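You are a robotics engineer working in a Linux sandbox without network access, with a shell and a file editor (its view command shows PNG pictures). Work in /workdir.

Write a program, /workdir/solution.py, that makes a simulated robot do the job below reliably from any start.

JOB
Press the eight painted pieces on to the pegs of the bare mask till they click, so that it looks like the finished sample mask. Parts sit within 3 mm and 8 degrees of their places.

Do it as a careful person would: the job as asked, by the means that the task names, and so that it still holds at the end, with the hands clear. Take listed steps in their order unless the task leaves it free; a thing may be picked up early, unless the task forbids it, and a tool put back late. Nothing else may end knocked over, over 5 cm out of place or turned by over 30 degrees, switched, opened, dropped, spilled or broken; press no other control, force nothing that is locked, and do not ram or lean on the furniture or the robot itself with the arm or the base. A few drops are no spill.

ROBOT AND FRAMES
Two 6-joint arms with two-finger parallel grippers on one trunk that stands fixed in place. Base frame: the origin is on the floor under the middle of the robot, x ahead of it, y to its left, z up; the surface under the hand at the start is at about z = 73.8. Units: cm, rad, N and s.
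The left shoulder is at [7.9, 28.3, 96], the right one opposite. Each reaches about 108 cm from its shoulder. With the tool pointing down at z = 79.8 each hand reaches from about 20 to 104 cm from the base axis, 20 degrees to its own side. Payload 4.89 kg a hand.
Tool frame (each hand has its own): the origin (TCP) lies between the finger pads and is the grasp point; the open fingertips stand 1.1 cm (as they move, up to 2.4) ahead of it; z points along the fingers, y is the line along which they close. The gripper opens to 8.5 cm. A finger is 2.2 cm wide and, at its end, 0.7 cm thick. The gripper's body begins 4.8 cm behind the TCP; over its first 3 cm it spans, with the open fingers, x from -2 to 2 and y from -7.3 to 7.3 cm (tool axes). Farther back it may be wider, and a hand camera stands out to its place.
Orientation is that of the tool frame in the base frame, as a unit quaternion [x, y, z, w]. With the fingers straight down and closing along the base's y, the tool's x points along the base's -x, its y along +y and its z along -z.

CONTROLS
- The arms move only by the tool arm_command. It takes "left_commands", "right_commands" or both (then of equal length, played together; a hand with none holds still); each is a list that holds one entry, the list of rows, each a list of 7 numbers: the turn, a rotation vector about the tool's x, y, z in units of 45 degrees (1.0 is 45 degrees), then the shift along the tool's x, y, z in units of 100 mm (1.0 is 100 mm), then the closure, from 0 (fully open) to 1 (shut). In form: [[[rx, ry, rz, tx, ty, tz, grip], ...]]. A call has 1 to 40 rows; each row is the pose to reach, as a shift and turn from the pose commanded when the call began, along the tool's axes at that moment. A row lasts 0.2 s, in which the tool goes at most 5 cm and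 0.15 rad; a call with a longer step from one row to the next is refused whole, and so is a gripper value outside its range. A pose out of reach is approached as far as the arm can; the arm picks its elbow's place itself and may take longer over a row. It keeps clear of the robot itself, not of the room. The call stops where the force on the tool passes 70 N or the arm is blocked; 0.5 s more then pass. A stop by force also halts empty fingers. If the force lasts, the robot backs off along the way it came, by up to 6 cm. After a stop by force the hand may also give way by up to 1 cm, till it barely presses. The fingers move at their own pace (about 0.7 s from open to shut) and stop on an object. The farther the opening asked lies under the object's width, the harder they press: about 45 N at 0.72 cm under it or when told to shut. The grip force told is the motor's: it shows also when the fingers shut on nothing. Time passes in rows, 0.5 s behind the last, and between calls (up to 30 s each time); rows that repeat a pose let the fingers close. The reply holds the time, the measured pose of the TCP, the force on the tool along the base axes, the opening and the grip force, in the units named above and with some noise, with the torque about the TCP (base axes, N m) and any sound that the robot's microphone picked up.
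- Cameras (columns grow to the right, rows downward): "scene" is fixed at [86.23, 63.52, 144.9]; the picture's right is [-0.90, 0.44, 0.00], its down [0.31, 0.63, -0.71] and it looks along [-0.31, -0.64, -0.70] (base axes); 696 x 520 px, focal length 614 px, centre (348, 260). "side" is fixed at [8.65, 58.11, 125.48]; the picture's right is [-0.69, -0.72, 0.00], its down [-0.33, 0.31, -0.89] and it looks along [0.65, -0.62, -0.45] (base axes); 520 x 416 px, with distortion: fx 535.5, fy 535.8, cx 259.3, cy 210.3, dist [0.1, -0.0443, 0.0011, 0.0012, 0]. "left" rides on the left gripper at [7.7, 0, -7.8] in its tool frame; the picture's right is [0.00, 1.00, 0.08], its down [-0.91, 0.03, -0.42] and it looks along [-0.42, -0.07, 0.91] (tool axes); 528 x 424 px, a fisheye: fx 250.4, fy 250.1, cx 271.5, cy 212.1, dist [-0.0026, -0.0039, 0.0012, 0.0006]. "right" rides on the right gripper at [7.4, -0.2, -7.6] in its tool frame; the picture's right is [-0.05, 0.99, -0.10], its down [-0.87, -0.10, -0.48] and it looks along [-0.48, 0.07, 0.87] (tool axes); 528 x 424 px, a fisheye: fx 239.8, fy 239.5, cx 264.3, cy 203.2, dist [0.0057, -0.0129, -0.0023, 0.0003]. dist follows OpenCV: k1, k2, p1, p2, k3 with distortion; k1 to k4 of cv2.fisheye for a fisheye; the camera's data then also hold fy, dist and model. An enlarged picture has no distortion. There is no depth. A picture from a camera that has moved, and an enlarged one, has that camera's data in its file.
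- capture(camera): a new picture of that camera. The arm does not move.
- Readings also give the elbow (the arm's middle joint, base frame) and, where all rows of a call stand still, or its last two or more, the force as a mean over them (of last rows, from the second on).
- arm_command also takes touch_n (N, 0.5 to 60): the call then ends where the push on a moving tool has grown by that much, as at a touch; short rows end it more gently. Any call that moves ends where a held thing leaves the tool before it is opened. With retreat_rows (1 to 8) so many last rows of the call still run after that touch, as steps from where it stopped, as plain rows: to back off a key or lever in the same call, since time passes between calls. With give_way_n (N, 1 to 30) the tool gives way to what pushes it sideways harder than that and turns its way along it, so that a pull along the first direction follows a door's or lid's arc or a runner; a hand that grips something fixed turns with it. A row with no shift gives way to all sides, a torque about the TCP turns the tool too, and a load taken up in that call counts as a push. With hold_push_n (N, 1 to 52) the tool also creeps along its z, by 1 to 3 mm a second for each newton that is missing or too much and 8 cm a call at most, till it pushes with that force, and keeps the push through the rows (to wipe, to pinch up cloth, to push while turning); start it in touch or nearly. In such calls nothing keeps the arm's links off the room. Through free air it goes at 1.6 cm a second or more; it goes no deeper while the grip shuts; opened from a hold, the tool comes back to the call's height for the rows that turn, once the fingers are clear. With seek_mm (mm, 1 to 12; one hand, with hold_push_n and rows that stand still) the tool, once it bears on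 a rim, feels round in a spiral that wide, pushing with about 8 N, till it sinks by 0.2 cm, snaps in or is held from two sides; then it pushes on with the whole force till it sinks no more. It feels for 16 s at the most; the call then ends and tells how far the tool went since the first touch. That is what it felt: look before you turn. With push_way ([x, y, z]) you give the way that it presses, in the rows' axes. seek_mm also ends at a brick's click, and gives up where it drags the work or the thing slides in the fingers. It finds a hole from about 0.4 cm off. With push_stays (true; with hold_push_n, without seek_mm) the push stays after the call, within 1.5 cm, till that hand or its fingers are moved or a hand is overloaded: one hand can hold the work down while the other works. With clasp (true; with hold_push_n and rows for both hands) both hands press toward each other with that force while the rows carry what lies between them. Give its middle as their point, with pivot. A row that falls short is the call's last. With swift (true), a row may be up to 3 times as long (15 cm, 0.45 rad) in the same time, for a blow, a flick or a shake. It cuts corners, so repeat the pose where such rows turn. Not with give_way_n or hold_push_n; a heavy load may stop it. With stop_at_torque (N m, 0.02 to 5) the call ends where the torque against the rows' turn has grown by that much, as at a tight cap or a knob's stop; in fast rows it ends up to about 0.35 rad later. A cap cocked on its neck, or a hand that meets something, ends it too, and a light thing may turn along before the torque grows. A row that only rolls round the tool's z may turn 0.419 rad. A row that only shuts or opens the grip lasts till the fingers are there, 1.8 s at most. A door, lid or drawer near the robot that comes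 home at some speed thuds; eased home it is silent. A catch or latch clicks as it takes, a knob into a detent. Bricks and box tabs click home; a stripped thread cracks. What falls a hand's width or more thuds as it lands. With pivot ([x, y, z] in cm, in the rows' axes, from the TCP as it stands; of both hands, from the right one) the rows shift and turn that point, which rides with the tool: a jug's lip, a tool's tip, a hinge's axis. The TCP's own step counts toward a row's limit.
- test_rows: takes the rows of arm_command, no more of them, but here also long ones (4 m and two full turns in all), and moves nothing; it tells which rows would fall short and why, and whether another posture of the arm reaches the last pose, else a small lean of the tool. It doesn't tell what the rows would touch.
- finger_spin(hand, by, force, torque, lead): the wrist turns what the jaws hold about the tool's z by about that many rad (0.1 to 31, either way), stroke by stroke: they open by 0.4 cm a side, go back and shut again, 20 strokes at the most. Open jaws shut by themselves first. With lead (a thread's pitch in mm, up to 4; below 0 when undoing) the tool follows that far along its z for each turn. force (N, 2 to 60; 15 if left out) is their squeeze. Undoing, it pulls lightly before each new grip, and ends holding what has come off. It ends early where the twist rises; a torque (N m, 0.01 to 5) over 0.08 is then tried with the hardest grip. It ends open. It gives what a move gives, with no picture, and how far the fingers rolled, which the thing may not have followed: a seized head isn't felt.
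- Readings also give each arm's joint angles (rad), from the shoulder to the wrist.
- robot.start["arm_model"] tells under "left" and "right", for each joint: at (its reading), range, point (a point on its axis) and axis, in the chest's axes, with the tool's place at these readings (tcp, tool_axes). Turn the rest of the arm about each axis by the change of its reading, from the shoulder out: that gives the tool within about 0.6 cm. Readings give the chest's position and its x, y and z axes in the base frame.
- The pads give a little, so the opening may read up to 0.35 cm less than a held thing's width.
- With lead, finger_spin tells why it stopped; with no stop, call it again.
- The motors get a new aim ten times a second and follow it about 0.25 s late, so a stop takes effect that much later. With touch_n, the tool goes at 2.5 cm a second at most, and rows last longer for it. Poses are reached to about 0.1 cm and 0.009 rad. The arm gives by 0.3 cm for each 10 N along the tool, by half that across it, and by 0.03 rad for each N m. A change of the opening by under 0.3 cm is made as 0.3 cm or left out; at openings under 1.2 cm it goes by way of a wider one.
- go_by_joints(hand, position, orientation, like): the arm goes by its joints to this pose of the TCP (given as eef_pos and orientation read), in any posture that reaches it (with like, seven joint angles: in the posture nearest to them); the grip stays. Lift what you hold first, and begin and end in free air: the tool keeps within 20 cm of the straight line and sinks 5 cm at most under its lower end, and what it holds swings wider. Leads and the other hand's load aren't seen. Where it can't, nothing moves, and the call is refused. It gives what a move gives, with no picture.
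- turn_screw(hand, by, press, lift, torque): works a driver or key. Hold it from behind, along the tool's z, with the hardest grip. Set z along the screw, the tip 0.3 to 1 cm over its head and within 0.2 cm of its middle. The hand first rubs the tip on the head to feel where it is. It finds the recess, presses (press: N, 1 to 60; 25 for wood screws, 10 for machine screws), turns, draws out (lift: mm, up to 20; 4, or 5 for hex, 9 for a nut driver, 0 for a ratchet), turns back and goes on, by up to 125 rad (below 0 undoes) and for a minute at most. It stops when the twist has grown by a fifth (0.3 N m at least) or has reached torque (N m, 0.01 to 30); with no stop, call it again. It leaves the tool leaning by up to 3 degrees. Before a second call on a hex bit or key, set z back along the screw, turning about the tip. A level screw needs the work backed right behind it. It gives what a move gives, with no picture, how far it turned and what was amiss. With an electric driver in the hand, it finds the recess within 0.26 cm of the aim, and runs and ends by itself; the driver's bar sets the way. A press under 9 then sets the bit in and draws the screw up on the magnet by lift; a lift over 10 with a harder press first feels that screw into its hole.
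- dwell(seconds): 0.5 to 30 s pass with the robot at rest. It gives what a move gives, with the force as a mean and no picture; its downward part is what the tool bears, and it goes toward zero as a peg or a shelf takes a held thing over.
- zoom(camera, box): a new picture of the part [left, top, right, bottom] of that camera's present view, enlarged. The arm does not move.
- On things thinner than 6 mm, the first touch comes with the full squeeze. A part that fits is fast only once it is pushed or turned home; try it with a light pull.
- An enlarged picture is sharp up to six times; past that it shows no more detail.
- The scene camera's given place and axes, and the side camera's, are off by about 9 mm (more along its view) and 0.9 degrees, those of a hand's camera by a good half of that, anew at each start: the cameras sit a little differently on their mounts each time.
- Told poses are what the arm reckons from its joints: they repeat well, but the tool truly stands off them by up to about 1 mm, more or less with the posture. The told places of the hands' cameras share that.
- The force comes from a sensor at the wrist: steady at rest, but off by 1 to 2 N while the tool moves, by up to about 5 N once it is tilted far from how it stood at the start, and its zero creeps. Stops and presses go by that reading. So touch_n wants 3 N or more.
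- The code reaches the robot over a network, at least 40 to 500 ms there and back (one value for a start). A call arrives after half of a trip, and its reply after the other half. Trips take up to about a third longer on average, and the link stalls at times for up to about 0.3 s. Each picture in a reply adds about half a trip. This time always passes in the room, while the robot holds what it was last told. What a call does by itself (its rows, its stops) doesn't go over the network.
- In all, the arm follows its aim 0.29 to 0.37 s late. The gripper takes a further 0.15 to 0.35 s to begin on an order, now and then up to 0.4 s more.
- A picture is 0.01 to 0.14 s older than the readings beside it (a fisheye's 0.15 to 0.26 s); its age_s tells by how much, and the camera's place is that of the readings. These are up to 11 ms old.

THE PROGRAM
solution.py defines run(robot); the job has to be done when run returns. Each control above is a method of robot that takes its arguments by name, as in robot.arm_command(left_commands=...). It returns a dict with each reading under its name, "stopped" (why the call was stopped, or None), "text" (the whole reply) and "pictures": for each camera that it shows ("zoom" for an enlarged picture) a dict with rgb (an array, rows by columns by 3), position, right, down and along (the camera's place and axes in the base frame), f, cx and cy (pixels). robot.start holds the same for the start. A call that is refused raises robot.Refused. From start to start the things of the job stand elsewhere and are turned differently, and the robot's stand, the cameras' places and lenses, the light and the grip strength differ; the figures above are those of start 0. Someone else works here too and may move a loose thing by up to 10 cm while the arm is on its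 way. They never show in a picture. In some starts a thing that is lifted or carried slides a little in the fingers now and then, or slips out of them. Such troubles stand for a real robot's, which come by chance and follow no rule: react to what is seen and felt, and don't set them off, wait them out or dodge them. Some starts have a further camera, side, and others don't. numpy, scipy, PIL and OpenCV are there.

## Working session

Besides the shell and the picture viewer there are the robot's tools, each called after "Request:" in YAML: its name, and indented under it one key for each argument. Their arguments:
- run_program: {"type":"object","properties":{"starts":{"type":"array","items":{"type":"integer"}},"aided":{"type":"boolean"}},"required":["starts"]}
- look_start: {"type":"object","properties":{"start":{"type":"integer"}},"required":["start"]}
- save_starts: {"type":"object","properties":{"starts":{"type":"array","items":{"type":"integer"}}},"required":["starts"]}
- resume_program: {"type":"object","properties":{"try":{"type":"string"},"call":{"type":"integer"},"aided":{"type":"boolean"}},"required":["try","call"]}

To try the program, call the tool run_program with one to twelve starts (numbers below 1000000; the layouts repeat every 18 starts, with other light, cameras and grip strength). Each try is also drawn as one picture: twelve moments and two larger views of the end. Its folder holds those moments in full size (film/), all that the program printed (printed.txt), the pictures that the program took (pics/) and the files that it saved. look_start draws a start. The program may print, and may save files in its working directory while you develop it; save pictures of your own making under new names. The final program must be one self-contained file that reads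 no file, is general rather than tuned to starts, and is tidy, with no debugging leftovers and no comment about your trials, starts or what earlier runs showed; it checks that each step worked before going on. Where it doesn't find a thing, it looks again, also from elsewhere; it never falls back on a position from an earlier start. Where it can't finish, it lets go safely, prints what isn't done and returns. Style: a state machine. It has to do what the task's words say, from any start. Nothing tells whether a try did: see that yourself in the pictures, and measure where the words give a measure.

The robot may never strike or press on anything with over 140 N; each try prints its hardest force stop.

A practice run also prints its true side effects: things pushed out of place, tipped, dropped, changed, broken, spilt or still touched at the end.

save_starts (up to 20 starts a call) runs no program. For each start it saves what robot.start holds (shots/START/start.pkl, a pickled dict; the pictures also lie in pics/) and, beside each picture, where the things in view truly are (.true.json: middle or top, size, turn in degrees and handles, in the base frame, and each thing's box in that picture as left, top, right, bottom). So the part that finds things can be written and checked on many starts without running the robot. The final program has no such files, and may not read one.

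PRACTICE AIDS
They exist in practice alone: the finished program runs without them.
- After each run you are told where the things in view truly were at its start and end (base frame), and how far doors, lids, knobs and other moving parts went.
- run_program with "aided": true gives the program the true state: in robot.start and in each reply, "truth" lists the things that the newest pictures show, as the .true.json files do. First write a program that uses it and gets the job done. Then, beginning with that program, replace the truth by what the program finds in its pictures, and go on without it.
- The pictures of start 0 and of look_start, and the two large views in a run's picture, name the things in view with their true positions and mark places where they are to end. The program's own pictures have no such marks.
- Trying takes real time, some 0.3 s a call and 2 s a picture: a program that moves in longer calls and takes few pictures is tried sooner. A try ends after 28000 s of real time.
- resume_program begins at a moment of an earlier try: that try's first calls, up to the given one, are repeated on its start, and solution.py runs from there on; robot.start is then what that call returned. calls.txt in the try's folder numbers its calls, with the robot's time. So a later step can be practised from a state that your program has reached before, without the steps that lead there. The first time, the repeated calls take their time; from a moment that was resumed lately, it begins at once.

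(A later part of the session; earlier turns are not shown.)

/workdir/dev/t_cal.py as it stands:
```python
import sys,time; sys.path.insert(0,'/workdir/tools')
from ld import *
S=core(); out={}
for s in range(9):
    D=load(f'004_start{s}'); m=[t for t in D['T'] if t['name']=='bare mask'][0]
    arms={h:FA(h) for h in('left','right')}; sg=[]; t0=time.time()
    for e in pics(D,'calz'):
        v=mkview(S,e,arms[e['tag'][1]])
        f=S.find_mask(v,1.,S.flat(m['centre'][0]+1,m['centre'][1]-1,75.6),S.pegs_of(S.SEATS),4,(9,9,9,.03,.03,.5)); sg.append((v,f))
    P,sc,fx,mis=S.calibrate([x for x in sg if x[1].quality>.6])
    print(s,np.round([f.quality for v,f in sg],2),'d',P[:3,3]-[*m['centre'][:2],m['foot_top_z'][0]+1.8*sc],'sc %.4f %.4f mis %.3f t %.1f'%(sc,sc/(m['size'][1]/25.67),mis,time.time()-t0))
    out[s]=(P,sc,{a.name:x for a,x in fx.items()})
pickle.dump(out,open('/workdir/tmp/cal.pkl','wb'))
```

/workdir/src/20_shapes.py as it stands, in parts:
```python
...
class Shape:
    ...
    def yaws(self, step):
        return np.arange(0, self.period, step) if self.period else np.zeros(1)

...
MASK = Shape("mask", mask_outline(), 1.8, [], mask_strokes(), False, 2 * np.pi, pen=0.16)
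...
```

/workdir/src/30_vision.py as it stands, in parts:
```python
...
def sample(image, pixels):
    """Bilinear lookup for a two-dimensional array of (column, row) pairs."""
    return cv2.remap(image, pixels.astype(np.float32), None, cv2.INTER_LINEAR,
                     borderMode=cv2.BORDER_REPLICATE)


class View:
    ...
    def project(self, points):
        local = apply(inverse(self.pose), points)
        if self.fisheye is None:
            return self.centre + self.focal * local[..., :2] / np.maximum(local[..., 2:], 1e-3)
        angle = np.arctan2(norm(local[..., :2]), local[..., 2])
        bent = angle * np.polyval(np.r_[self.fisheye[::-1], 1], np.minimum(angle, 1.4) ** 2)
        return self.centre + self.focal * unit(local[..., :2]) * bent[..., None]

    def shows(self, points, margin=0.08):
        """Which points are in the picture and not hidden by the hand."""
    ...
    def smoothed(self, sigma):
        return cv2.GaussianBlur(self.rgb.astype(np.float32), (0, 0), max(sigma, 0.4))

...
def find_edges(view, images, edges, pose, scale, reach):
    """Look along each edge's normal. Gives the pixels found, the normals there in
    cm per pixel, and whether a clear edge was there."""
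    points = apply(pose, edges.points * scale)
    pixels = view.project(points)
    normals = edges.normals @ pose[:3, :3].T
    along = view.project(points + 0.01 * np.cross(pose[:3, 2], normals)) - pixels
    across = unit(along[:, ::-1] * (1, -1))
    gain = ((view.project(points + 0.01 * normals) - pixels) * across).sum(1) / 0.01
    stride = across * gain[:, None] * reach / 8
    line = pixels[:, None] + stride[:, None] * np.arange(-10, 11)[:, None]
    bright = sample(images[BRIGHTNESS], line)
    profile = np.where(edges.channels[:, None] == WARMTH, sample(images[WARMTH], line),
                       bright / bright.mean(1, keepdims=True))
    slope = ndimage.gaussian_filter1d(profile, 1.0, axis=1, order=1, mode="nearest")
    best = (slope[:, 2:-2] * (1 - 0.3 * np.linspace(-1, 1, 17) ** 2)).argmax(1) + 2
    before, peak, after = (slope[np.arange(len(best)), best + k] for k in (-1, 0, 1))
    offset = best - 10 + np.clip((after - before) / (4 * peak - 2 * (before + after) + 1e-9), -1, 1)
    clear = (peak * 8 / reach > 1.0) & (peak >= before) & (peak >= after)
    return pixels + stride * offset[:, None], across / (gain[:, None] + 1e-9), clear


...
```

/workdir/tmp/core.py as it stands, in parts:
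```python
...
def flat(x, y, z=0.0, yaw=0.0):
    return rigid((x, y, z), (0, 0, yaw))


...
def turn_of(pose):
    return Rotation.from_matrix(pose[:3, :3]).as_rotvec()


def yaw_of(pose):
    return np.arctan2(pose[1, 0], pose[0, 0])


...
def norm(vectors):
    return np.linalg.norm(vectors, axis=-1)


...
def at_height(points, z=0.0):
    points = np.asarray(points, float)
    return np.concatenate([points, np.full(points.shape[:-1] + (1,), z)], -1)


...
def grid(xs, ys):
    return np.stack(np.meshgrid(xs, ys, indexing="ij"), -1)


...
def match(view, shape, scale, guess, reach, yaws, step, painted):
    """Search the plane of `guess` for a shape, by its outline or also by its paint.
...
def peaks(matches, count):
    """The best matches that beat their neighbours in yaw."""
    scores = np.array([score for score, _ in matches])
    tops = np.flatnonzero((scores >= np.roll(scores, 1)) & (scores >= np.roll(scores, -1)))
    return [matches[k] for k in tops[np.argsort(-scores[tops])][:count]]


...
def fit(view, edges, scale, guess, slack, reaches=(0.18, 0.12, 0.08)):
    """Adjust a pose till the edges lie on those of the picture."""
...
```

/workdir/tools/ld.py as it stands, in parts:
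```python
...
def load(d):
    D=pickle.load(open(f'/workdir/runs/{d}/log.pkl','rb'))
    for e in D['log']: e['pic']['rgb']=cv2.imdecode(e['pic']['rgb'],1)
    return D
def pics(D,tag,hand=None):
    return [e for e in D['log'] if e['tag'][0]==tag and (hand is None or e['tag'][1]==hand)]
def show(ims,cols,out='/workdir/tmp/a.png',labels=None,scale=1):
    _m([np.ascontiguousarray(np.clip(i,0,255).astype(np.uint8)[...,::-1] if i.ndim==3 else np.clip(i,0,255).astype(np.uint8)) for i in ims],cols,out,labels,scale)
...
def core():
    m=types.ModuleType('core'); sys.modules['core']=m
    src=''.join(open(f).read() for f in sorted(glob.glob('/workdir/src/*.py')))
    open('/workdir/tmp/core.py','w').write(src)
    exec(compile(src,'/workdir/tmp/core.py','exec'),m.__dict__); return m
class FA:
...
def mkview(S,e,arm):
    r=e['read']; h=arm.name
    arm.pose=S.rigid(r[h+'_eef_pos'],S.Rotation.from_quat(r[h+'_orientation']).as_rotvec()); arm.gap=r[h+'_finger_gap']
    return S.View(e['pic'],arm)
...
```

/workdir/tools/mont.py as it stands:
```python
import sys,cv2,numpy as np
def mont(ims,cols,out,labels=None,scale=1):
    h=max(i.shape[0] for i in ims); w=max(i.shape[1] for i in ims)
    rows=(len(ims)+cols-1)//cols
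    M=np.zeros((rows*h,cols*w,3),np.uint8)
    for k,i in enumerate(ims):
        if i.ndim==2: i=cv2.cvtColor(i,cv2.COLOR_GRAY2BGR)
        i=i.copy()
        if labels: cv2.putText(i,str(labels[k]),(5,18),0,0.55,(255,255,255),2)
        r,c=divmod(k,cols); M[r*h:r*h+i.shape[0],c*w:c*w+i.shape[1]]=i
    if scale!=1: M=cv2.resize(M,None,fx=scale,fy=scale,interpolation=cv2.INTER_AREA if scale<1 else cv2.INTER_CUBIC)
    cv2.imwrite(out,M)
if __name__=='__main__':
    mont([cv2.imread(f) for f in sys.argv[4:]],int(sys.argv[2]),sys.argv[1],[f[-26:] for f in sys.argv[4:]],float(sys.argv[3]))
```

```bash
cd /workdir; cut -c1-260 runs/006_start0/dbg.txt | sed 's/arm_c right//; s/ T \[[^]]*\]//' | grep -v "zoom {"
```

```text
   #1 arm_c left t=1.9 [39.94, 48.04, 110.04] F [0.5, -0.3, -0.3] gap 8.5 0.0  
   #2  t=4.4 [69.65, -6.95, 101.94] F [-1.0, -0.3, 1.3] gap 8.5 0.1  
q 0.79 14.83
   #4  t=6.8 [77.42, -13.4, 91.9] F [-0.4, 0.2, 1.1] gap 8.5 0.0  
q 0.774 15.027
   #6  t=9.4 [68.44, 2.79, 91.79] F [-0.4, -0.3, 1.3] gap 8.5 0.1  
q 0.809 16.898
   #8  t=13.6 [70.21, -7.41, 93.33] F [-0.9, -0.1, 1.4] gap 8.5 0.1  
q 0.758 15.244
   #10  t=19.9 [69.9, -6.48, 93.36] F [0.9, 0.3, 0.4] gap 8.5 0.0  
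q 0.792 15.524
   #12  t=23.9 [68.84, -7.5, 91.29] F [-0.7, -0.1, 2.9] gap 8.5 0.1  
q 0.23 14.012
[72.    -5.893 75.054] [  0.    0.  -88.8] 0.992 {'name': 'bare mask', 'centre': [72.0, -5.9, 75.2], 'size': [21.1, 25.8, 2.8], 'yaw': -89.0, 'tilt': 0, 'foot_top_z': [73.8, 76.6]} 2.079
   #14  t=26.9 [71.57, -37.02, 89.69] F [-0.1, 0.3, -0.5] gap 4.84 0.1  
eye [ 65.612 -37.721  74.244] [-0.  0.  0.] 0.97 [65.9, -37.7, 74.4] -101.0
   #16  t=28.8 [65.65, -37.75, 79.64] F [0.3, 0.1, 0.3] gap 4.84 0.1  
near [ 65.421 -37.554  74.071] [-0. -0.  0.] 0.952
   #18  t=31.6 [65.46, -37.55, 75.96] F [-3.5, 0.2, 14.5] gap 4.56 4.0  
   #19  t=33.1 [65.49, -37.51, 76.15] F [-5.7, 0.5, 18.4] gap 3.16 45.1  
   #20  t=34.8 [65.42, -37.51, 81.5] F [-0.3, 0.5, -0.2] gap 3.16 45.2  
   #21  t=38.9 [74.03, -9.68, 81.7] F [-0.2, 0.0, -0.5] gap 3.16 45.3  
   #22  t=40.8 [74.08, -9.75, 79.61] F [-0.2, -0.1, 0.2] gap 3.16 45.1  
   #23 capture {'camera': 'right'} pic12
mask wide [-0.092  0.016 -0.086] [0.  0.  1.5] 0.088
mask zoom [-0.023  0.063 -0.121] [0.  0.  1.3] 0.133
held [ 0.072  0.186 -0.19 ] [-0.9 -1.5 -0. ] 0.976
goal [74.039 -9.705 78.39 ]
   #25  t=42.4 [74.01, -9.64, 79.61] F [0.3, 0.1, 0.3] gap 3.16 44.6  
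err [-0.071 -0.036  1.22 ] [-0.3  0.1  0.2]
   #26  t=43.7 [74.02, -9.64, 79.5] F [-0.3, 0.1, 0.1] gap 3.16 44.4  
   #27  t=45.0 [74.02, -9.67, 79.29] F [-0.4, -0.1, 0.6] gap 3.16 45.1  
   #28  t=46.3 [74.04, -9.65, 79.19] F [-0.3, 0.1, 0.3] gap 3.16 44.7  
   #29  t=47.6 [74.02, -9.65, 78.98] F [-0.3, 0.3, 0.3] gap 3.16 44.8  
   #30  t=48.9 [74.03, -9.64, 78.97] F [-0.2, -0.1, 2.7] gap 3.16 45.0  
   #31  t=50.2 [74.03, -9.64, 78.97] F [-1.5, -0.4, 7.2] gap 3.16 45.2  
   #32  t=51.5 [74.03, -9.64, 78.97] F [-2.3, -0.8, 9.5] gap 3.16 44.9  
   #33  t=52.8 [74.03, -9.64, 78.97] F [-3.1, -1.3, 13.2] gap 3.16 44.3  
   #34  t=54.1 [74.03, -9.64, 78.97] F [-3.9, -1.3, 15.0] gap 3.16 45.0  
   #35  t=55.4 [74.03, -9.64, 78.96] F [-4.7, -1.8, 19.2] gap 3.16 44.9  
   #36  t=56.7 [74.01, -9.64, 78.92] F [-5.1, -2.0, 20.3] gap 3.16 44.9  
   #37  t=58.0 [74.04, -9.65, 78.76] F [-5.2, -2.1, 20.6] gap 3.16 44.7  
   #38  t=59.3 [74.03, -9.66, 78.66] F [-5.5, -1.8, 20.9] gap 3.16 44.5  
   #39  t=60.6 [74.06, -9.66, 78.56] F [-5.8, -2.2, 22.3] gap 3.16 45.2  
   #40  t=61.9 [74.08, -9.68, 78.5] F [-6.5, -2.1, 23.2] gap 3.16 44.6  
   #41  t=63.2 [74.1, -9.7, 78.22] F [-4.1, -2.3, 21.3] gap 3.16 45.4  
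   #42  t=64.5 [74.1, -9.7, 78.19] F [-3.8, -3.4, 21.7] gap 3.16 45.2  
held [ 0.466  0.392 -0.224] [ 0.8  3.7 -0. ] 0.207
   #44  t=66.0 [74.11, -9.7, 78.17] F [0.0, -1.8, 10.1] gap 3.16 44.6  
   #45  t=68.3 [74.1, -9.7, 78.18] F [-0.1, -0.2, 0.4] gap 3.78 0.1  
   #46  t=70.3 [74.07, -9.6, 82.7] F [-0.4, -0.5, -0.5] gap 3.78 0.1  
seated [0.18  0.212 0.11 ] [-0.2  7.3 -1.8] 0.205
[('bare mask', [72.0, -5.9, 75.2], [73.8, 76.6]), ('mask nose', [77.4, 10.9, 74.7], [73.8, 75.6]), ('mask eye', [73.5, 24.2, 74.4], [73.8, 75.0]), ('mask eye', [74.1, -10.2, 76.9], [75.3, 78.5]), ('mask brow', [86.0, 20.7, 74.4], [73.8, 75.0]), ('mask mouth', 
   #48  t=75.0 [75.76, -25.89, 89.8] F [0.3, 0.2, -0.3] gap 4.21 0.1  
mouth [ 70.021 -27.472  74.116] [  0.   -0.  128.7] 0.944 [70.3, -27.4, 74.4] 128.0
   #50  t=78.3 [70.06, -27.49, 79.58] F [0.4, 0.2, 0.1] gap 4.21 0.1  
near [ 70.099 -26.984  73.982] [  0.    0.  128.9] 0.952
   #52  t=80.3 [70.1, -27.03, 76.0] F [-2.0, -2.4, 13.7] gap 4.29 2.8  
   #53  t=81.8 [70.17, -26.99, 76.2] F [-2.9, -1.0, 18.7] gap 2.61 45.0  
   #54  t=83.5 [70.05, -26.99, 81.41] F [0.3, -0.5, -0.8] gap 2.61 44.8  
   #55  t=88.6 [64.58, -6.32, 81.53] F [-0.2, -0.4, 0.1] gap 2.61 44.7  
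   #56  t=90.5 [64.55, -6.32, 79.56] F [-0.1, -0.2, 0.3] gap 2.61 45.3  
   #57 capture {'camera': 'right'} pic18
mask wide [ 0.075 -0.01   0.187] [0.1 0.  2. ] 0.153
mask zoom [ 0.04  -0.026  0.187] [0.1 0.  2.4] 0.224
held [-0.043 -0.215 -0.066] [ 0.3  0.5 -0.3] 0.935
goal [64.7   -6.638 78.541]
   #59  t=92.4 [64.72, -6.64, 79.74] F [0.0, 0.0, -0.1] gap 2.61 44.9  
err [0.003 0.012 1.2  ] [-0.3  0.   0.1]
   #60  t=93.7 [64.71, -6.62, 79.65] F [-0.2, 0.1, 0.0] gap 2.61 44.7  
   #61  t=95.0 [64.72, -6.62, 79.42] F [-0.2, 0.1, 0.1] gap 2.61 45.2  
   #62  t=96.3 [64.71, -6.64, 79.31] F [-0.2, 0.3, -0.1] gap 2.61 44.6  
   #63  t=97.6 [64.71, -6.64, 79.11] F [-0.3, -0.1, 0.2] gap 2.61 44.4  
   #64  t=98.9 [64.71, -6.61, 79.05] F [-0.1, -0.2, 0.4] gap 2.61 44.6  
   #65  t=100.2 [64.72, -6.62, 79.05] F [-1.1, -0.9, 4.7] gap 2.61 44.4  
   #66  t=101.5 [64.72, -6.61, 79.04] F [-1.8, -1.3, 6.6] gap 2.61 44.6  
   #67  t=102.8 [64.72, -6.61, 79.04] F [-3.0, -1.6, 11.6] gap 2.61 45.0  
   #68  t=104.2 [64.72, -6.61, 79.04] F [-3.4, -1.8, 13.3] gap 2.61 45.3  
   #69  t=105.5 [64.72, -6.61, 79.04] F [-4.9, -2.7, 17.7] gap 2.61 44.4  
   #70  t=106.8 [64.72, -6.61, 79.04] F [-5.3, -3.0, 19.9] gap 2.61 44.8  
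   #71  t=108.0 [64.72, -6.61, 79.02] F [-5.5, -1.1, 23.4] gap 2.61 44.8  
   #72  t=109.4 [64.74, -6.63, 78.93] F [-5.8, -1.2, 24.4] gap 2.61 44.8  
   #73  t=110.7 [64.74, -6.65, 78.79] F [-5.9, -1.5, 24.7] gap 2.61 44.9  
   #74  t=112.0 [64.74, -6.64, 78.79] F [-5.1, -3.3, 27.4] gap 2.61 44.7  
   #75  t=113.3 [64.74, -6.62, 78.68] F [-5.0, -2.9, 26.9] gap 2.61 45.0  
   #76  t=114.6 [64.75, -6.6, 78.39] F [-7.1, -1.8, 26.3] gap 2.61 44.8  
held [-0.001 -0.015  0.613] [ 0.   0.3 -0.4] 0.919
   #78  t=116.1 [64.75, -6.6, 78.39] F [0.1, -0.2, 8.1] gap 2.61 45.3  
   #79  t=118.2 [64.76, -6.6, 78.39] F [-0.2, -0.2, 0.4] gap 3.24 0.1  
   #80  t=120.1 [64.7, -6.64, 82.98] F [-0.1, -0.6, -0.6] gap 3.24 0.0  
seated [-0.168 -0.067 -0.402] [ 0.2  0.5 -3.3] 0.952
[('bare mask', [72.1, -5.8, 75.2], [73.8, 76.6]), ('mask nose', [77.4, 10.9, 74.7], [73.8, 75.6]), ('mask eye', [73.5, 24.2, 74.4], [73.8, 75.0]), ('mask eye', [74.1, -9.7, 76.2], [75.6, 76.8]), ('mask brow', [86.0, 20.7, 74.4], [73.8, 75.0]), ('mask mouth', [
   #82  t=123.6 [58.06, -20.59, 89.78] F [0.0, 0.2, 0.0] gap 6.04 0.1  
crest [ 53.102 -22.777  74.217] [ -0.    0.  125.8] 0.964 [52.9, -23.0, 74.4] 125.0
   #84  t=129.3 [53.55, -22.61, 79.88] F [0.2, 0.1, 0.3] gap 6.04 0.0  
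   #85  t=130.7 [53.3, -22.62, 79.46] F [0.2, -0.1, 0.2] gap 6.04 0.0  
near [ 53.412 -22.828  74.039] [  0.   -0.  125.9] 0.473
   #87  t=133.3 [53.71, -22.73, 75.87] F [-1.5, -2.0, 16.1] gap 5.11 4.5  
   #88  t=135.1 [53.71, -22.7, 76.01] F [-5.1, -1.3, 18.7] gap 4.37 44.8  
   #89  t=136.8 [53.65, -22.67, 81.27] F [0.0, -0.2, -0.7] gap 4.37 44.5  
   #90  t=141.9 [80.79, -5.18, 81.64] F [-0.4, -0.5, -0.1] gap 4.37 44.1  
   #91  t=143.8 [80.89, -5.26, 79.55] F [-0.1, -0.1, 0.4] gap 4.37 44.3  
   #92 capture {'camera': 'right'} pic24
mask wide [-0.109 -0.146 -0.563] [ 0.1 -0.1 -3. ] 0.593
mask zoom [-0.084 -0.174 -0.535] [ 0.1 -0.1 -2.9] 0.46
held [-0.201 -0.543 -0.09 ] [ 0.2 -0.3 -0.4] 0.85
goal [81.208 -5.752 77.803]
   #94  t=145.8 [81.22, -5.79, 79.07] F [-0.6, -0.2, 0.2] gap 4.37 44.9  
err [0.045 0.015 1.266] [-0.  -0.1  0.1]
   #95  t=147.1 [81.22, -5.78, 78.84] F [-0.3, -0.3, 0.4] gap 4.37 44.8  
   #96  t=148.4 [81.23, -5.78, 78.75] F [-0.4, 0.2, 0.4] gap 4.37 44.5  
   #97  t=149.7 [81.23, -5.77, 78.52] F [-0.4, 0.2, 0.2] gap 4.37 44.0  
   #98  t=151.0 [81.22, -5.76, 78.46] F [-0.2, 0.2, 0.3] gap 4.37 44.3  
   #99  t=152.3 [81.22, -5.75, 78.24] F [-0.4, 0.1, 0.0] gap 4.37 43.8  
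   #100  t=153.6 [81.2, -5.77, 78.11] F [-0.5, -0.2, 0.3] gap 4.37 44.3  
   #101  t=154.9 [81.22, -5.77, 77.95] F [-0.4, -0.1, 0.1] gap 4.37 44.0  
   #102  t=156.2 [81.22, -5.75, 77.88] F [-0.2, -0.2, 1.5] gap 4.37 44.4  
   #103  t=157.5 [81.23, -5.74, 77.87] F [-1.1, -0.5, 4.4] gap 4.37 44.2  
   #104  t=158.8 [81.23, -5.74, 77.87] F [-1.9, -0.9, 6.5] gap 4.37 43.7  
   #105  t=160.1 [81.23, -5.73, 77.86] F [-3.2, -1.6, 10.0] gap 4.37 44.1  
   #106  t=161.4 [81.23, -5.73, 77.86] F [-3.7, -1.8, 11.7] gap 4.37 44.4  
   #107  t=162.7 [81.23, -5.73, 77.85] F [-3.3, 0.0, 15.2] gap 4.37 44.2  
   #108  t=164.0 [81.23, -5.73, 77.85] F [-5.6, -2.4, 17.7] gap 4.37 44.1  
   #109  t=165.3 [81.23, -5.74, 77.79] F [-4.8, -0.5, 20.6] gap 4.37 44.3  
   #110  t=166.7 [81.23, -5.74, 77.75] F [-4.9, -0.9, 21.2] gap 4.37 44.4  
   #111  t=168.0 [81.23, -5.73, 77.74] F [-5.5, -0.6, 24.1] gap 4.37 44.3  heard: snap
held [-0.02  -0.029  0.039] [ 0.4 -0.2 -0.2] 0.895
   #113  t=169.4 [81.24, -5.73, 77.73] F [-1.3, 1.2, 11.5] gap 4.37 44.7  
   #114  t=171.3 [81.22, -5.75, 77.67] F [-0.1, 0.0, 0.2] gap 4.95 0.0  heard: pop
   #115  t=173.2 [81.18, -5.78, 82.23] F [-0.4, 0.0, -0.4] gap 4.95 0.1  
seated [-0.018 -0.028  0.07 ] [ 0.  -0.3  0.1] 0.918
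[('bare mask', [72.1, -5.9, 75.2], [73.8, 76.6]), ('mask nose', [77.4, 10.9, 74.7], [73.8, 75.6]), ('mask eye', [73.5, 24.2, 74.4], [73.8, 75.0]), ('mask eye', [74.2, -9.8, 76.2], [75.6, 76.8]), ('mask brow', [86.0, 20.7, 74.4], [73.8, 75.0]), ('mask mouth', [
   #117  t=175.5 [79.8, -21.13, 89.71] F [-0.1, 0.3, -0.2] gap 3.74 0.0  
ear [ 74.213 -22.945  74.209] [-0.   0.  28.5] 0.983 [74.4, -22.9, 74.4] 118.0
   #119  t=177.4 [74.1, -22.91, 79.76] F [0.1, -0.3, 0.4] gap 3.74 0.0  
near [ 73.971 -22.991  74.031] [-0.   0.  28.6] 0.966
   #121  t=179.5 [74.07, -23.01, 76.06] F [-0.6, 0.0, 13.6] gap 3.78 1.2  
   #122  t=181.2 [74.07, -22.94, 76.23] F [-1.7, 0.5, 16.5] gap 2.18 44.9  
   #123  t=182.9 [74.04, -22.94, 81.45] F [0.0, -0.1, -0.3] gap 2.18 44.9  
   #124  t=184.7 [72.54, -14.63, 81.41] F [-0.2, 0.0, -0.3] gap 2.18 44.7  
   #125  t=186.6 [72.52, -14.64, 79.23] F [-0.2, 0.0, 0.6] gap 2.18 43.9  
   #126 capture {'camera': 'right'} pic30
mask wide [ 0.078 -0.269 -0.067] [ 0.1 -0.1 -0.1] 0.601
mask zoom [ 0.082 -0.295 -0.017] [ 0.1 -0.1 -0. ] 0.757
held [ 0.031  0.147 -0.046] [-0.5 -0.2 -0.3] 0.938
goal [ 72.325 -14.831  78.015]
   #128  t=188.3 [72.31, -14.8, 79.19] F [0.2, 0.0, 0.3] gap 2.18 44.6  
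err [-0.02   0.023  1.176] [-0.1  0.3  0. ]
   #129  t=189.6 [72.34, -14.8, 79.06] F [-0.2, 0.2, 0.3] gap 2.18 44.8  
   #130  t=190.9 [72.33, -14.79, 78.89] F [0.1, 0.4, 0.4] gap 2.18 45.0  
   #131  t=192.2 [72.34, -14.78, 78.76] F [0.0, 0.5, 0.3] gap 2.18 44.4  
   #132  t=193.5 [72.32, -14.78, 78.56] F [0.1, -0.1, 0.0] gap 2.18 44.8  
   #133  t=194.8 [72.32, -14.78, 78.46] F [-0.1, -0.3, 0.0] gap 2.18 44.7  
   #134  t=196.1 [72.33, -14.78, 78.29] F [0.2, -0.1, 0.1] gap 2.18 44.9  
   #135  t=197.4 [72.33, -14.77, 78.2] F [-0.2, 0.1, -0.1] gap 2.18 45.3  
   #136  t=198.7 [72.32, -14.79, 78.06] F [0.0, 0.2, 2.4] gap 2.18 45.4  
   #137  t=200.0 [72.34, -14.78, 78.05] F [-0.5, -0.1, 4.7] gap 2.18 44.4  
   #138  t=201.3 [72.36, -14.77, 78.04] F [-1.0, -0.5, 7.1] gap 2.18 45.0  
   #139  t=202.6 [72.35, -14.76, 77.93] F [-1.6, -0.1, 9.8] gap 2.18 45.1  heard: snap
   #140  t=204.0 [72.35, -14.76, 77.93] F [-2.2, -0.8, 11.8] gap 2.18 44.6  
   #141  t=205.3 [72.35, -14.76, 77.93] F [-3.6, -0.8, 16.4] gap 2.18 44.8  
   #142  t=206.6 [72.35, -14.76, 77.93] F [-4.5, -1.4, 18.2] gap 2.18 45.5  
   #143  t=207.9 [72.35, -14.76, 77.93] F [-5.7, -1.7, 22.4] gap 2.18 44.7  
   #144  t=209.2 [72.35, -14.76, 77.93] F [-6.0, -1.7, 24.6] gap 2.18 44.9  
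   #145  t=210.5 [72.35, -14.76, 77.93] F [-7.3, -2.4, 28.6] gap 2.18 44.8  
held [-0.013 -0.015 -0.022] [-0.1 -0.1 -0. ] 0.939
   #147  t=212.0 [72.35, -14.76, 77.93] F [-1.9, -0.3, 9.9] gap 2.18 44.8  
   #148  t=214.3 [72.35, -14.76, 77.93] F [-0.1, 0.0, 0.4] gap 2.81 0.1  
   #149  t=216.2 [72.34, -14.76, 82.52] F [-0.4, 0.1, -0.5] gap 2.81 0.1  
seated [ 0.042  0.069 -0.066] [-0.1  0.2  0.2] 0.922
[('bare mask', [72.1, -5.9, 75.2], [73.8, 76.6]), ('mask nose', [77.4, 10.9, 74.7], [73.8, 75.6]), ('mask eye', [73.5, 24.2, 74.4], [73.8, 75.0]), ('mask eye', [74.1, -9.8, 76.2], [75.6, 76.8]), ('mask brow', [86.0, 20.7, 74.4], [73.8, 75.0]), ('mask mouth', [
cpu 2.925
```

```bash
cd /workdir/dev; python3 - <<'E'
import sys; sys.path.insert(0,'/workdir/tools')
from ld import *
D=load('006_start0'); L=D['log']
show([L[i]['pic']['rgb'] for i in (5,9,23,24,25,27)],3)
S=core(); a=FA('right'); v=mkview(S,L[9],a)
g=S.flat(72,-5.9,75.6)
m=S.match(v,S.MASK,1,g,4,S.MASK.yaws(.1),.5,False)
for sc,p in S.peaks(m,4): print(sc,p[:3,3],np.degrees(S.yaw_of(p)))
p=S.peaks(m,1)[0][1]
for r in (2,1,.5,.3):
    f=S.fit(v,S.MASK_RIM,1,p,(9,9,9,.03,.03,.5),(r,)); p=f.pose; print(f.quality,p[:3,3],np.degrees(S.turn_of(p)))
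E
```

```text
0.6912313627728518 [72.  -5.9 75.6] -90.70983628851309
0.6736159365268539 [72.  -5.9 75.6] 91.67324722093173
0.29193372164464093 [73.  -6.4 75.6] -165.19434965552009
0.2917569173120889 [72.5 -4.9 75.6] 171.88733853924697
0.03208556149732621 [69.902 -5.414 77.58 ] [ -0.035   0.008 -82.487]
0.24561403508771928 [71.352 -5.733 77.552] [  0.643   9.817 -89.265]
0.34759358288770054 [71.161 -5.774 77.651] [  0.6     9.015 -88.756]
0.3315508021390374 [71.175 -5.776 77.529] [  0.355   8.315 -88.829]
```

View /workdir/tmp/a.png

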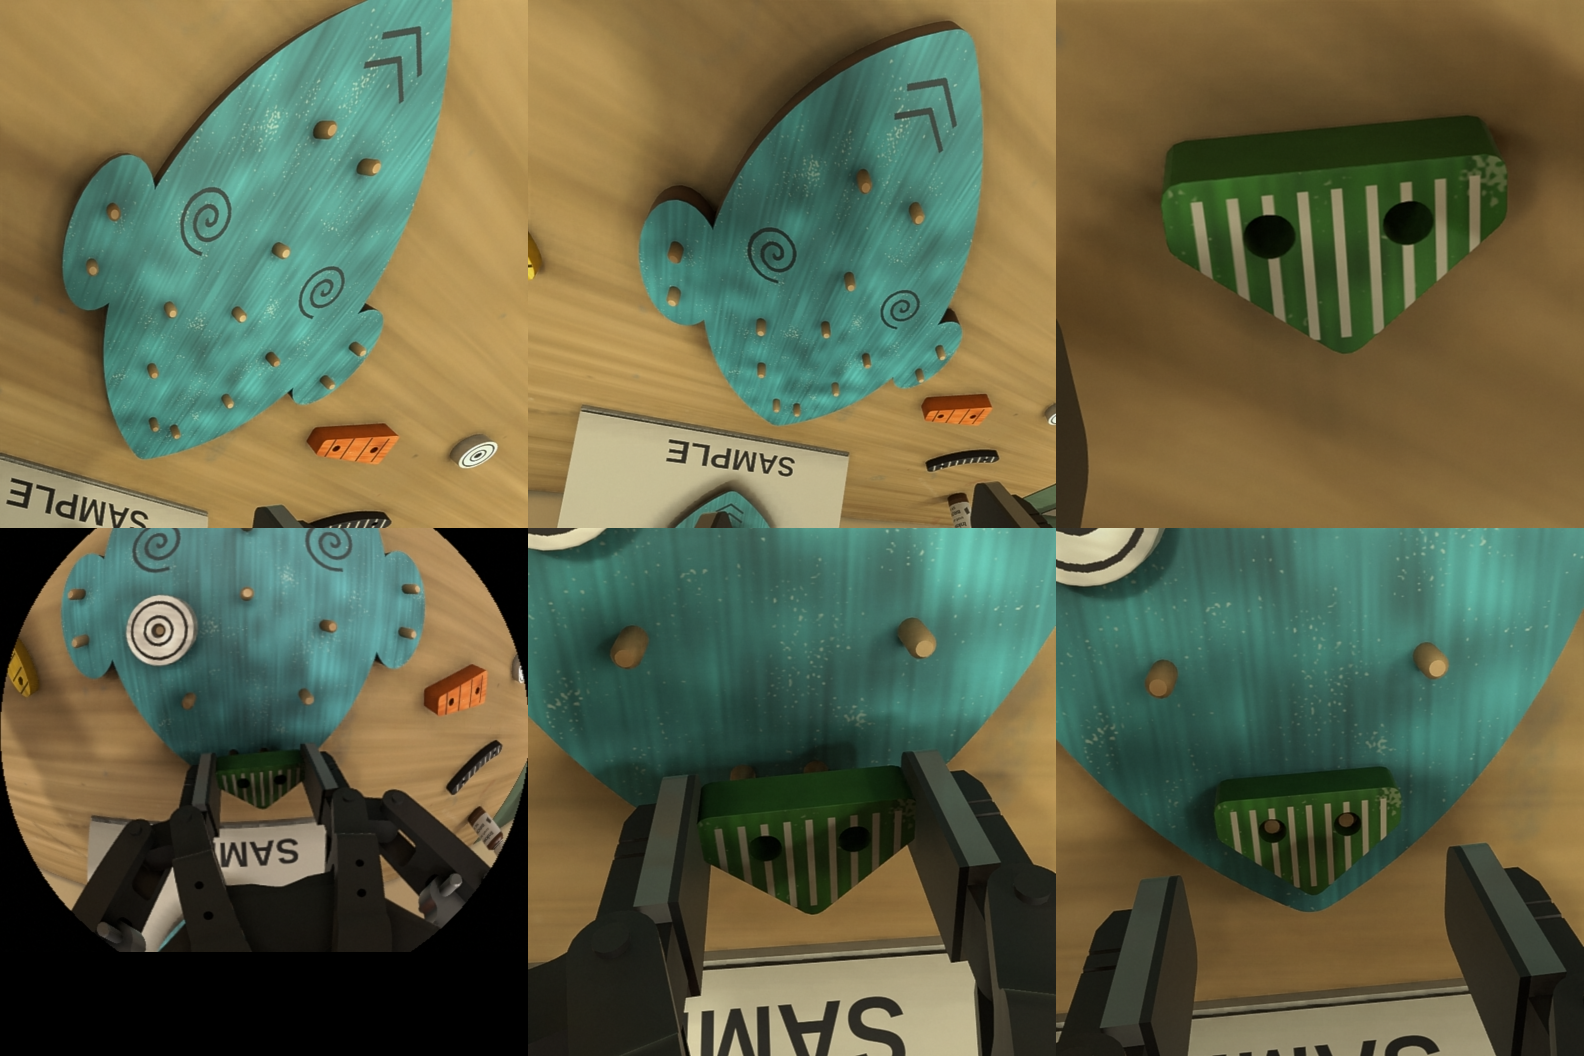

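```bash
cd /workdir/src; python3 - <<'E'
s=open('30_vision.py').read()
s=s.replace("clear = (peak * 8 / reach > 1.0) & (peak >= before) & (peak >= after)","rise = peak * np.hypot(2.5, 3.5 / (norm(stride) + 1e-3))\n    clear = (rise > 0.14) & (peak >= before) & (peak >= after)")
open('30_vision.py','w').write(s)
E
cd ../dev; python3 t_cal.py; cat > t_ground.py <<'E'
import sys,time; sys.path.insert(0,'/workdir/tools')
from ld import *
S=core(); cal=pickle.load(open('/workdir/tmp/cal.pkl','rb')); ims=[]
for s in (1,4,8):
    D=load(f'004_start{s}'); P,sc,fx=cal[s]; arms={h:FA(h) for h in fx}
    for h in fx: arms[h].camera_fix=fx[h]
    G=S.at_height(S.grid(np.arange(25,125,.25),np.arange(-70,80,.25)),P[2,3]-1.8*sc)
    e=pics(D,'survey')[{1:6,4:1,8:2}[s]]
    v=mkview(S,e,arms[e['tag'][1]]); seen=v.shows(G,.4); im=S.sample(v.smoothed(.7),v.project(G)); L=np.log(im+8)
    d=L-np.median(L[seen&(S.norm(G[...,:2]-(70,5))<40)],0); l=d.mean(-1); a=d[...,0]-d[...,1]; b=d[...,2]-(d[...,0]+d[...,1])/2
    ims+=[im*seen[...,None],np.dstack([128+a*600,128-a*300-b*150,128+b*300])*seen[...,None],(128+l*160)*seen]
show(ims,3)
E
python3 t_ground.py
```

```text
0 [0.75 0.71 0.64 0.66 0.79 0.83 0.8  0.75 0.81 0.86] d [ 0.054  0.039 -0.125] sc 1.0139 1.0088 mis 0.109 t 1.5
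1 [0.86 0.83 0.76 0.83 0.86 0.74 0.62 0.64 0.76 0.78] d [ 0.02 -0.   -0.16] sc 0.9536 1.0116 mis 0.107 t 1.1
2 [0.78 0.74 0.7  0.74 0.83 0.83 0.8  0.72 0.8  0.88] d [ 0.061 -0.034 -0.071] sc 1.0807 1.0125 mis 0.070 t 1.1
3 [0.78 0.75 0.68 0.72 0.82 0.78 0.7  0.7  0.79 0.8 ] d [-0.007 -0.066 -0.125] sc 1.0548 1.0103 mis 0.112 t 1.1
4 [0.79 0.75 0.69 0.77 0.84 0.74 0.73 0.61 0.67 0.79] d [-0.046 -0.021 -0.105] sc 1.0413 1.0125 mis 0.063 t 1.1
5 [0.84 0.79 0.74 0.77 0.88 0.83 0.77 0.74 0.81 0.85] d [-0.009 -0.008 -0.095] sc 0.9558 1.0138 mis 0.080 t 1.1
6 [0.78 0.78 0.7  0.66 0.83 0.8  0.75 0.73 0.79 0.83] d [-0.038 -0.047 -0.171] sc 0.9305 1.0079 mis 0.090 t 1.1
7 [0.74 0.72 0.63 0.62 0.81 0.82 0.79 0.73 0.8  0.86] d [0.097 0.134 0.006] sc 1.0026 1.0132 mis 0.080 t 1.2
8 [0.77 0.72 0.67 0.77 0.83 0.75 0.77 0.65 0.73 0.84] d [ 0.012 -0.021 -0.184] sc 1.0658 1.0133 mis 0.059 t 1.2
```

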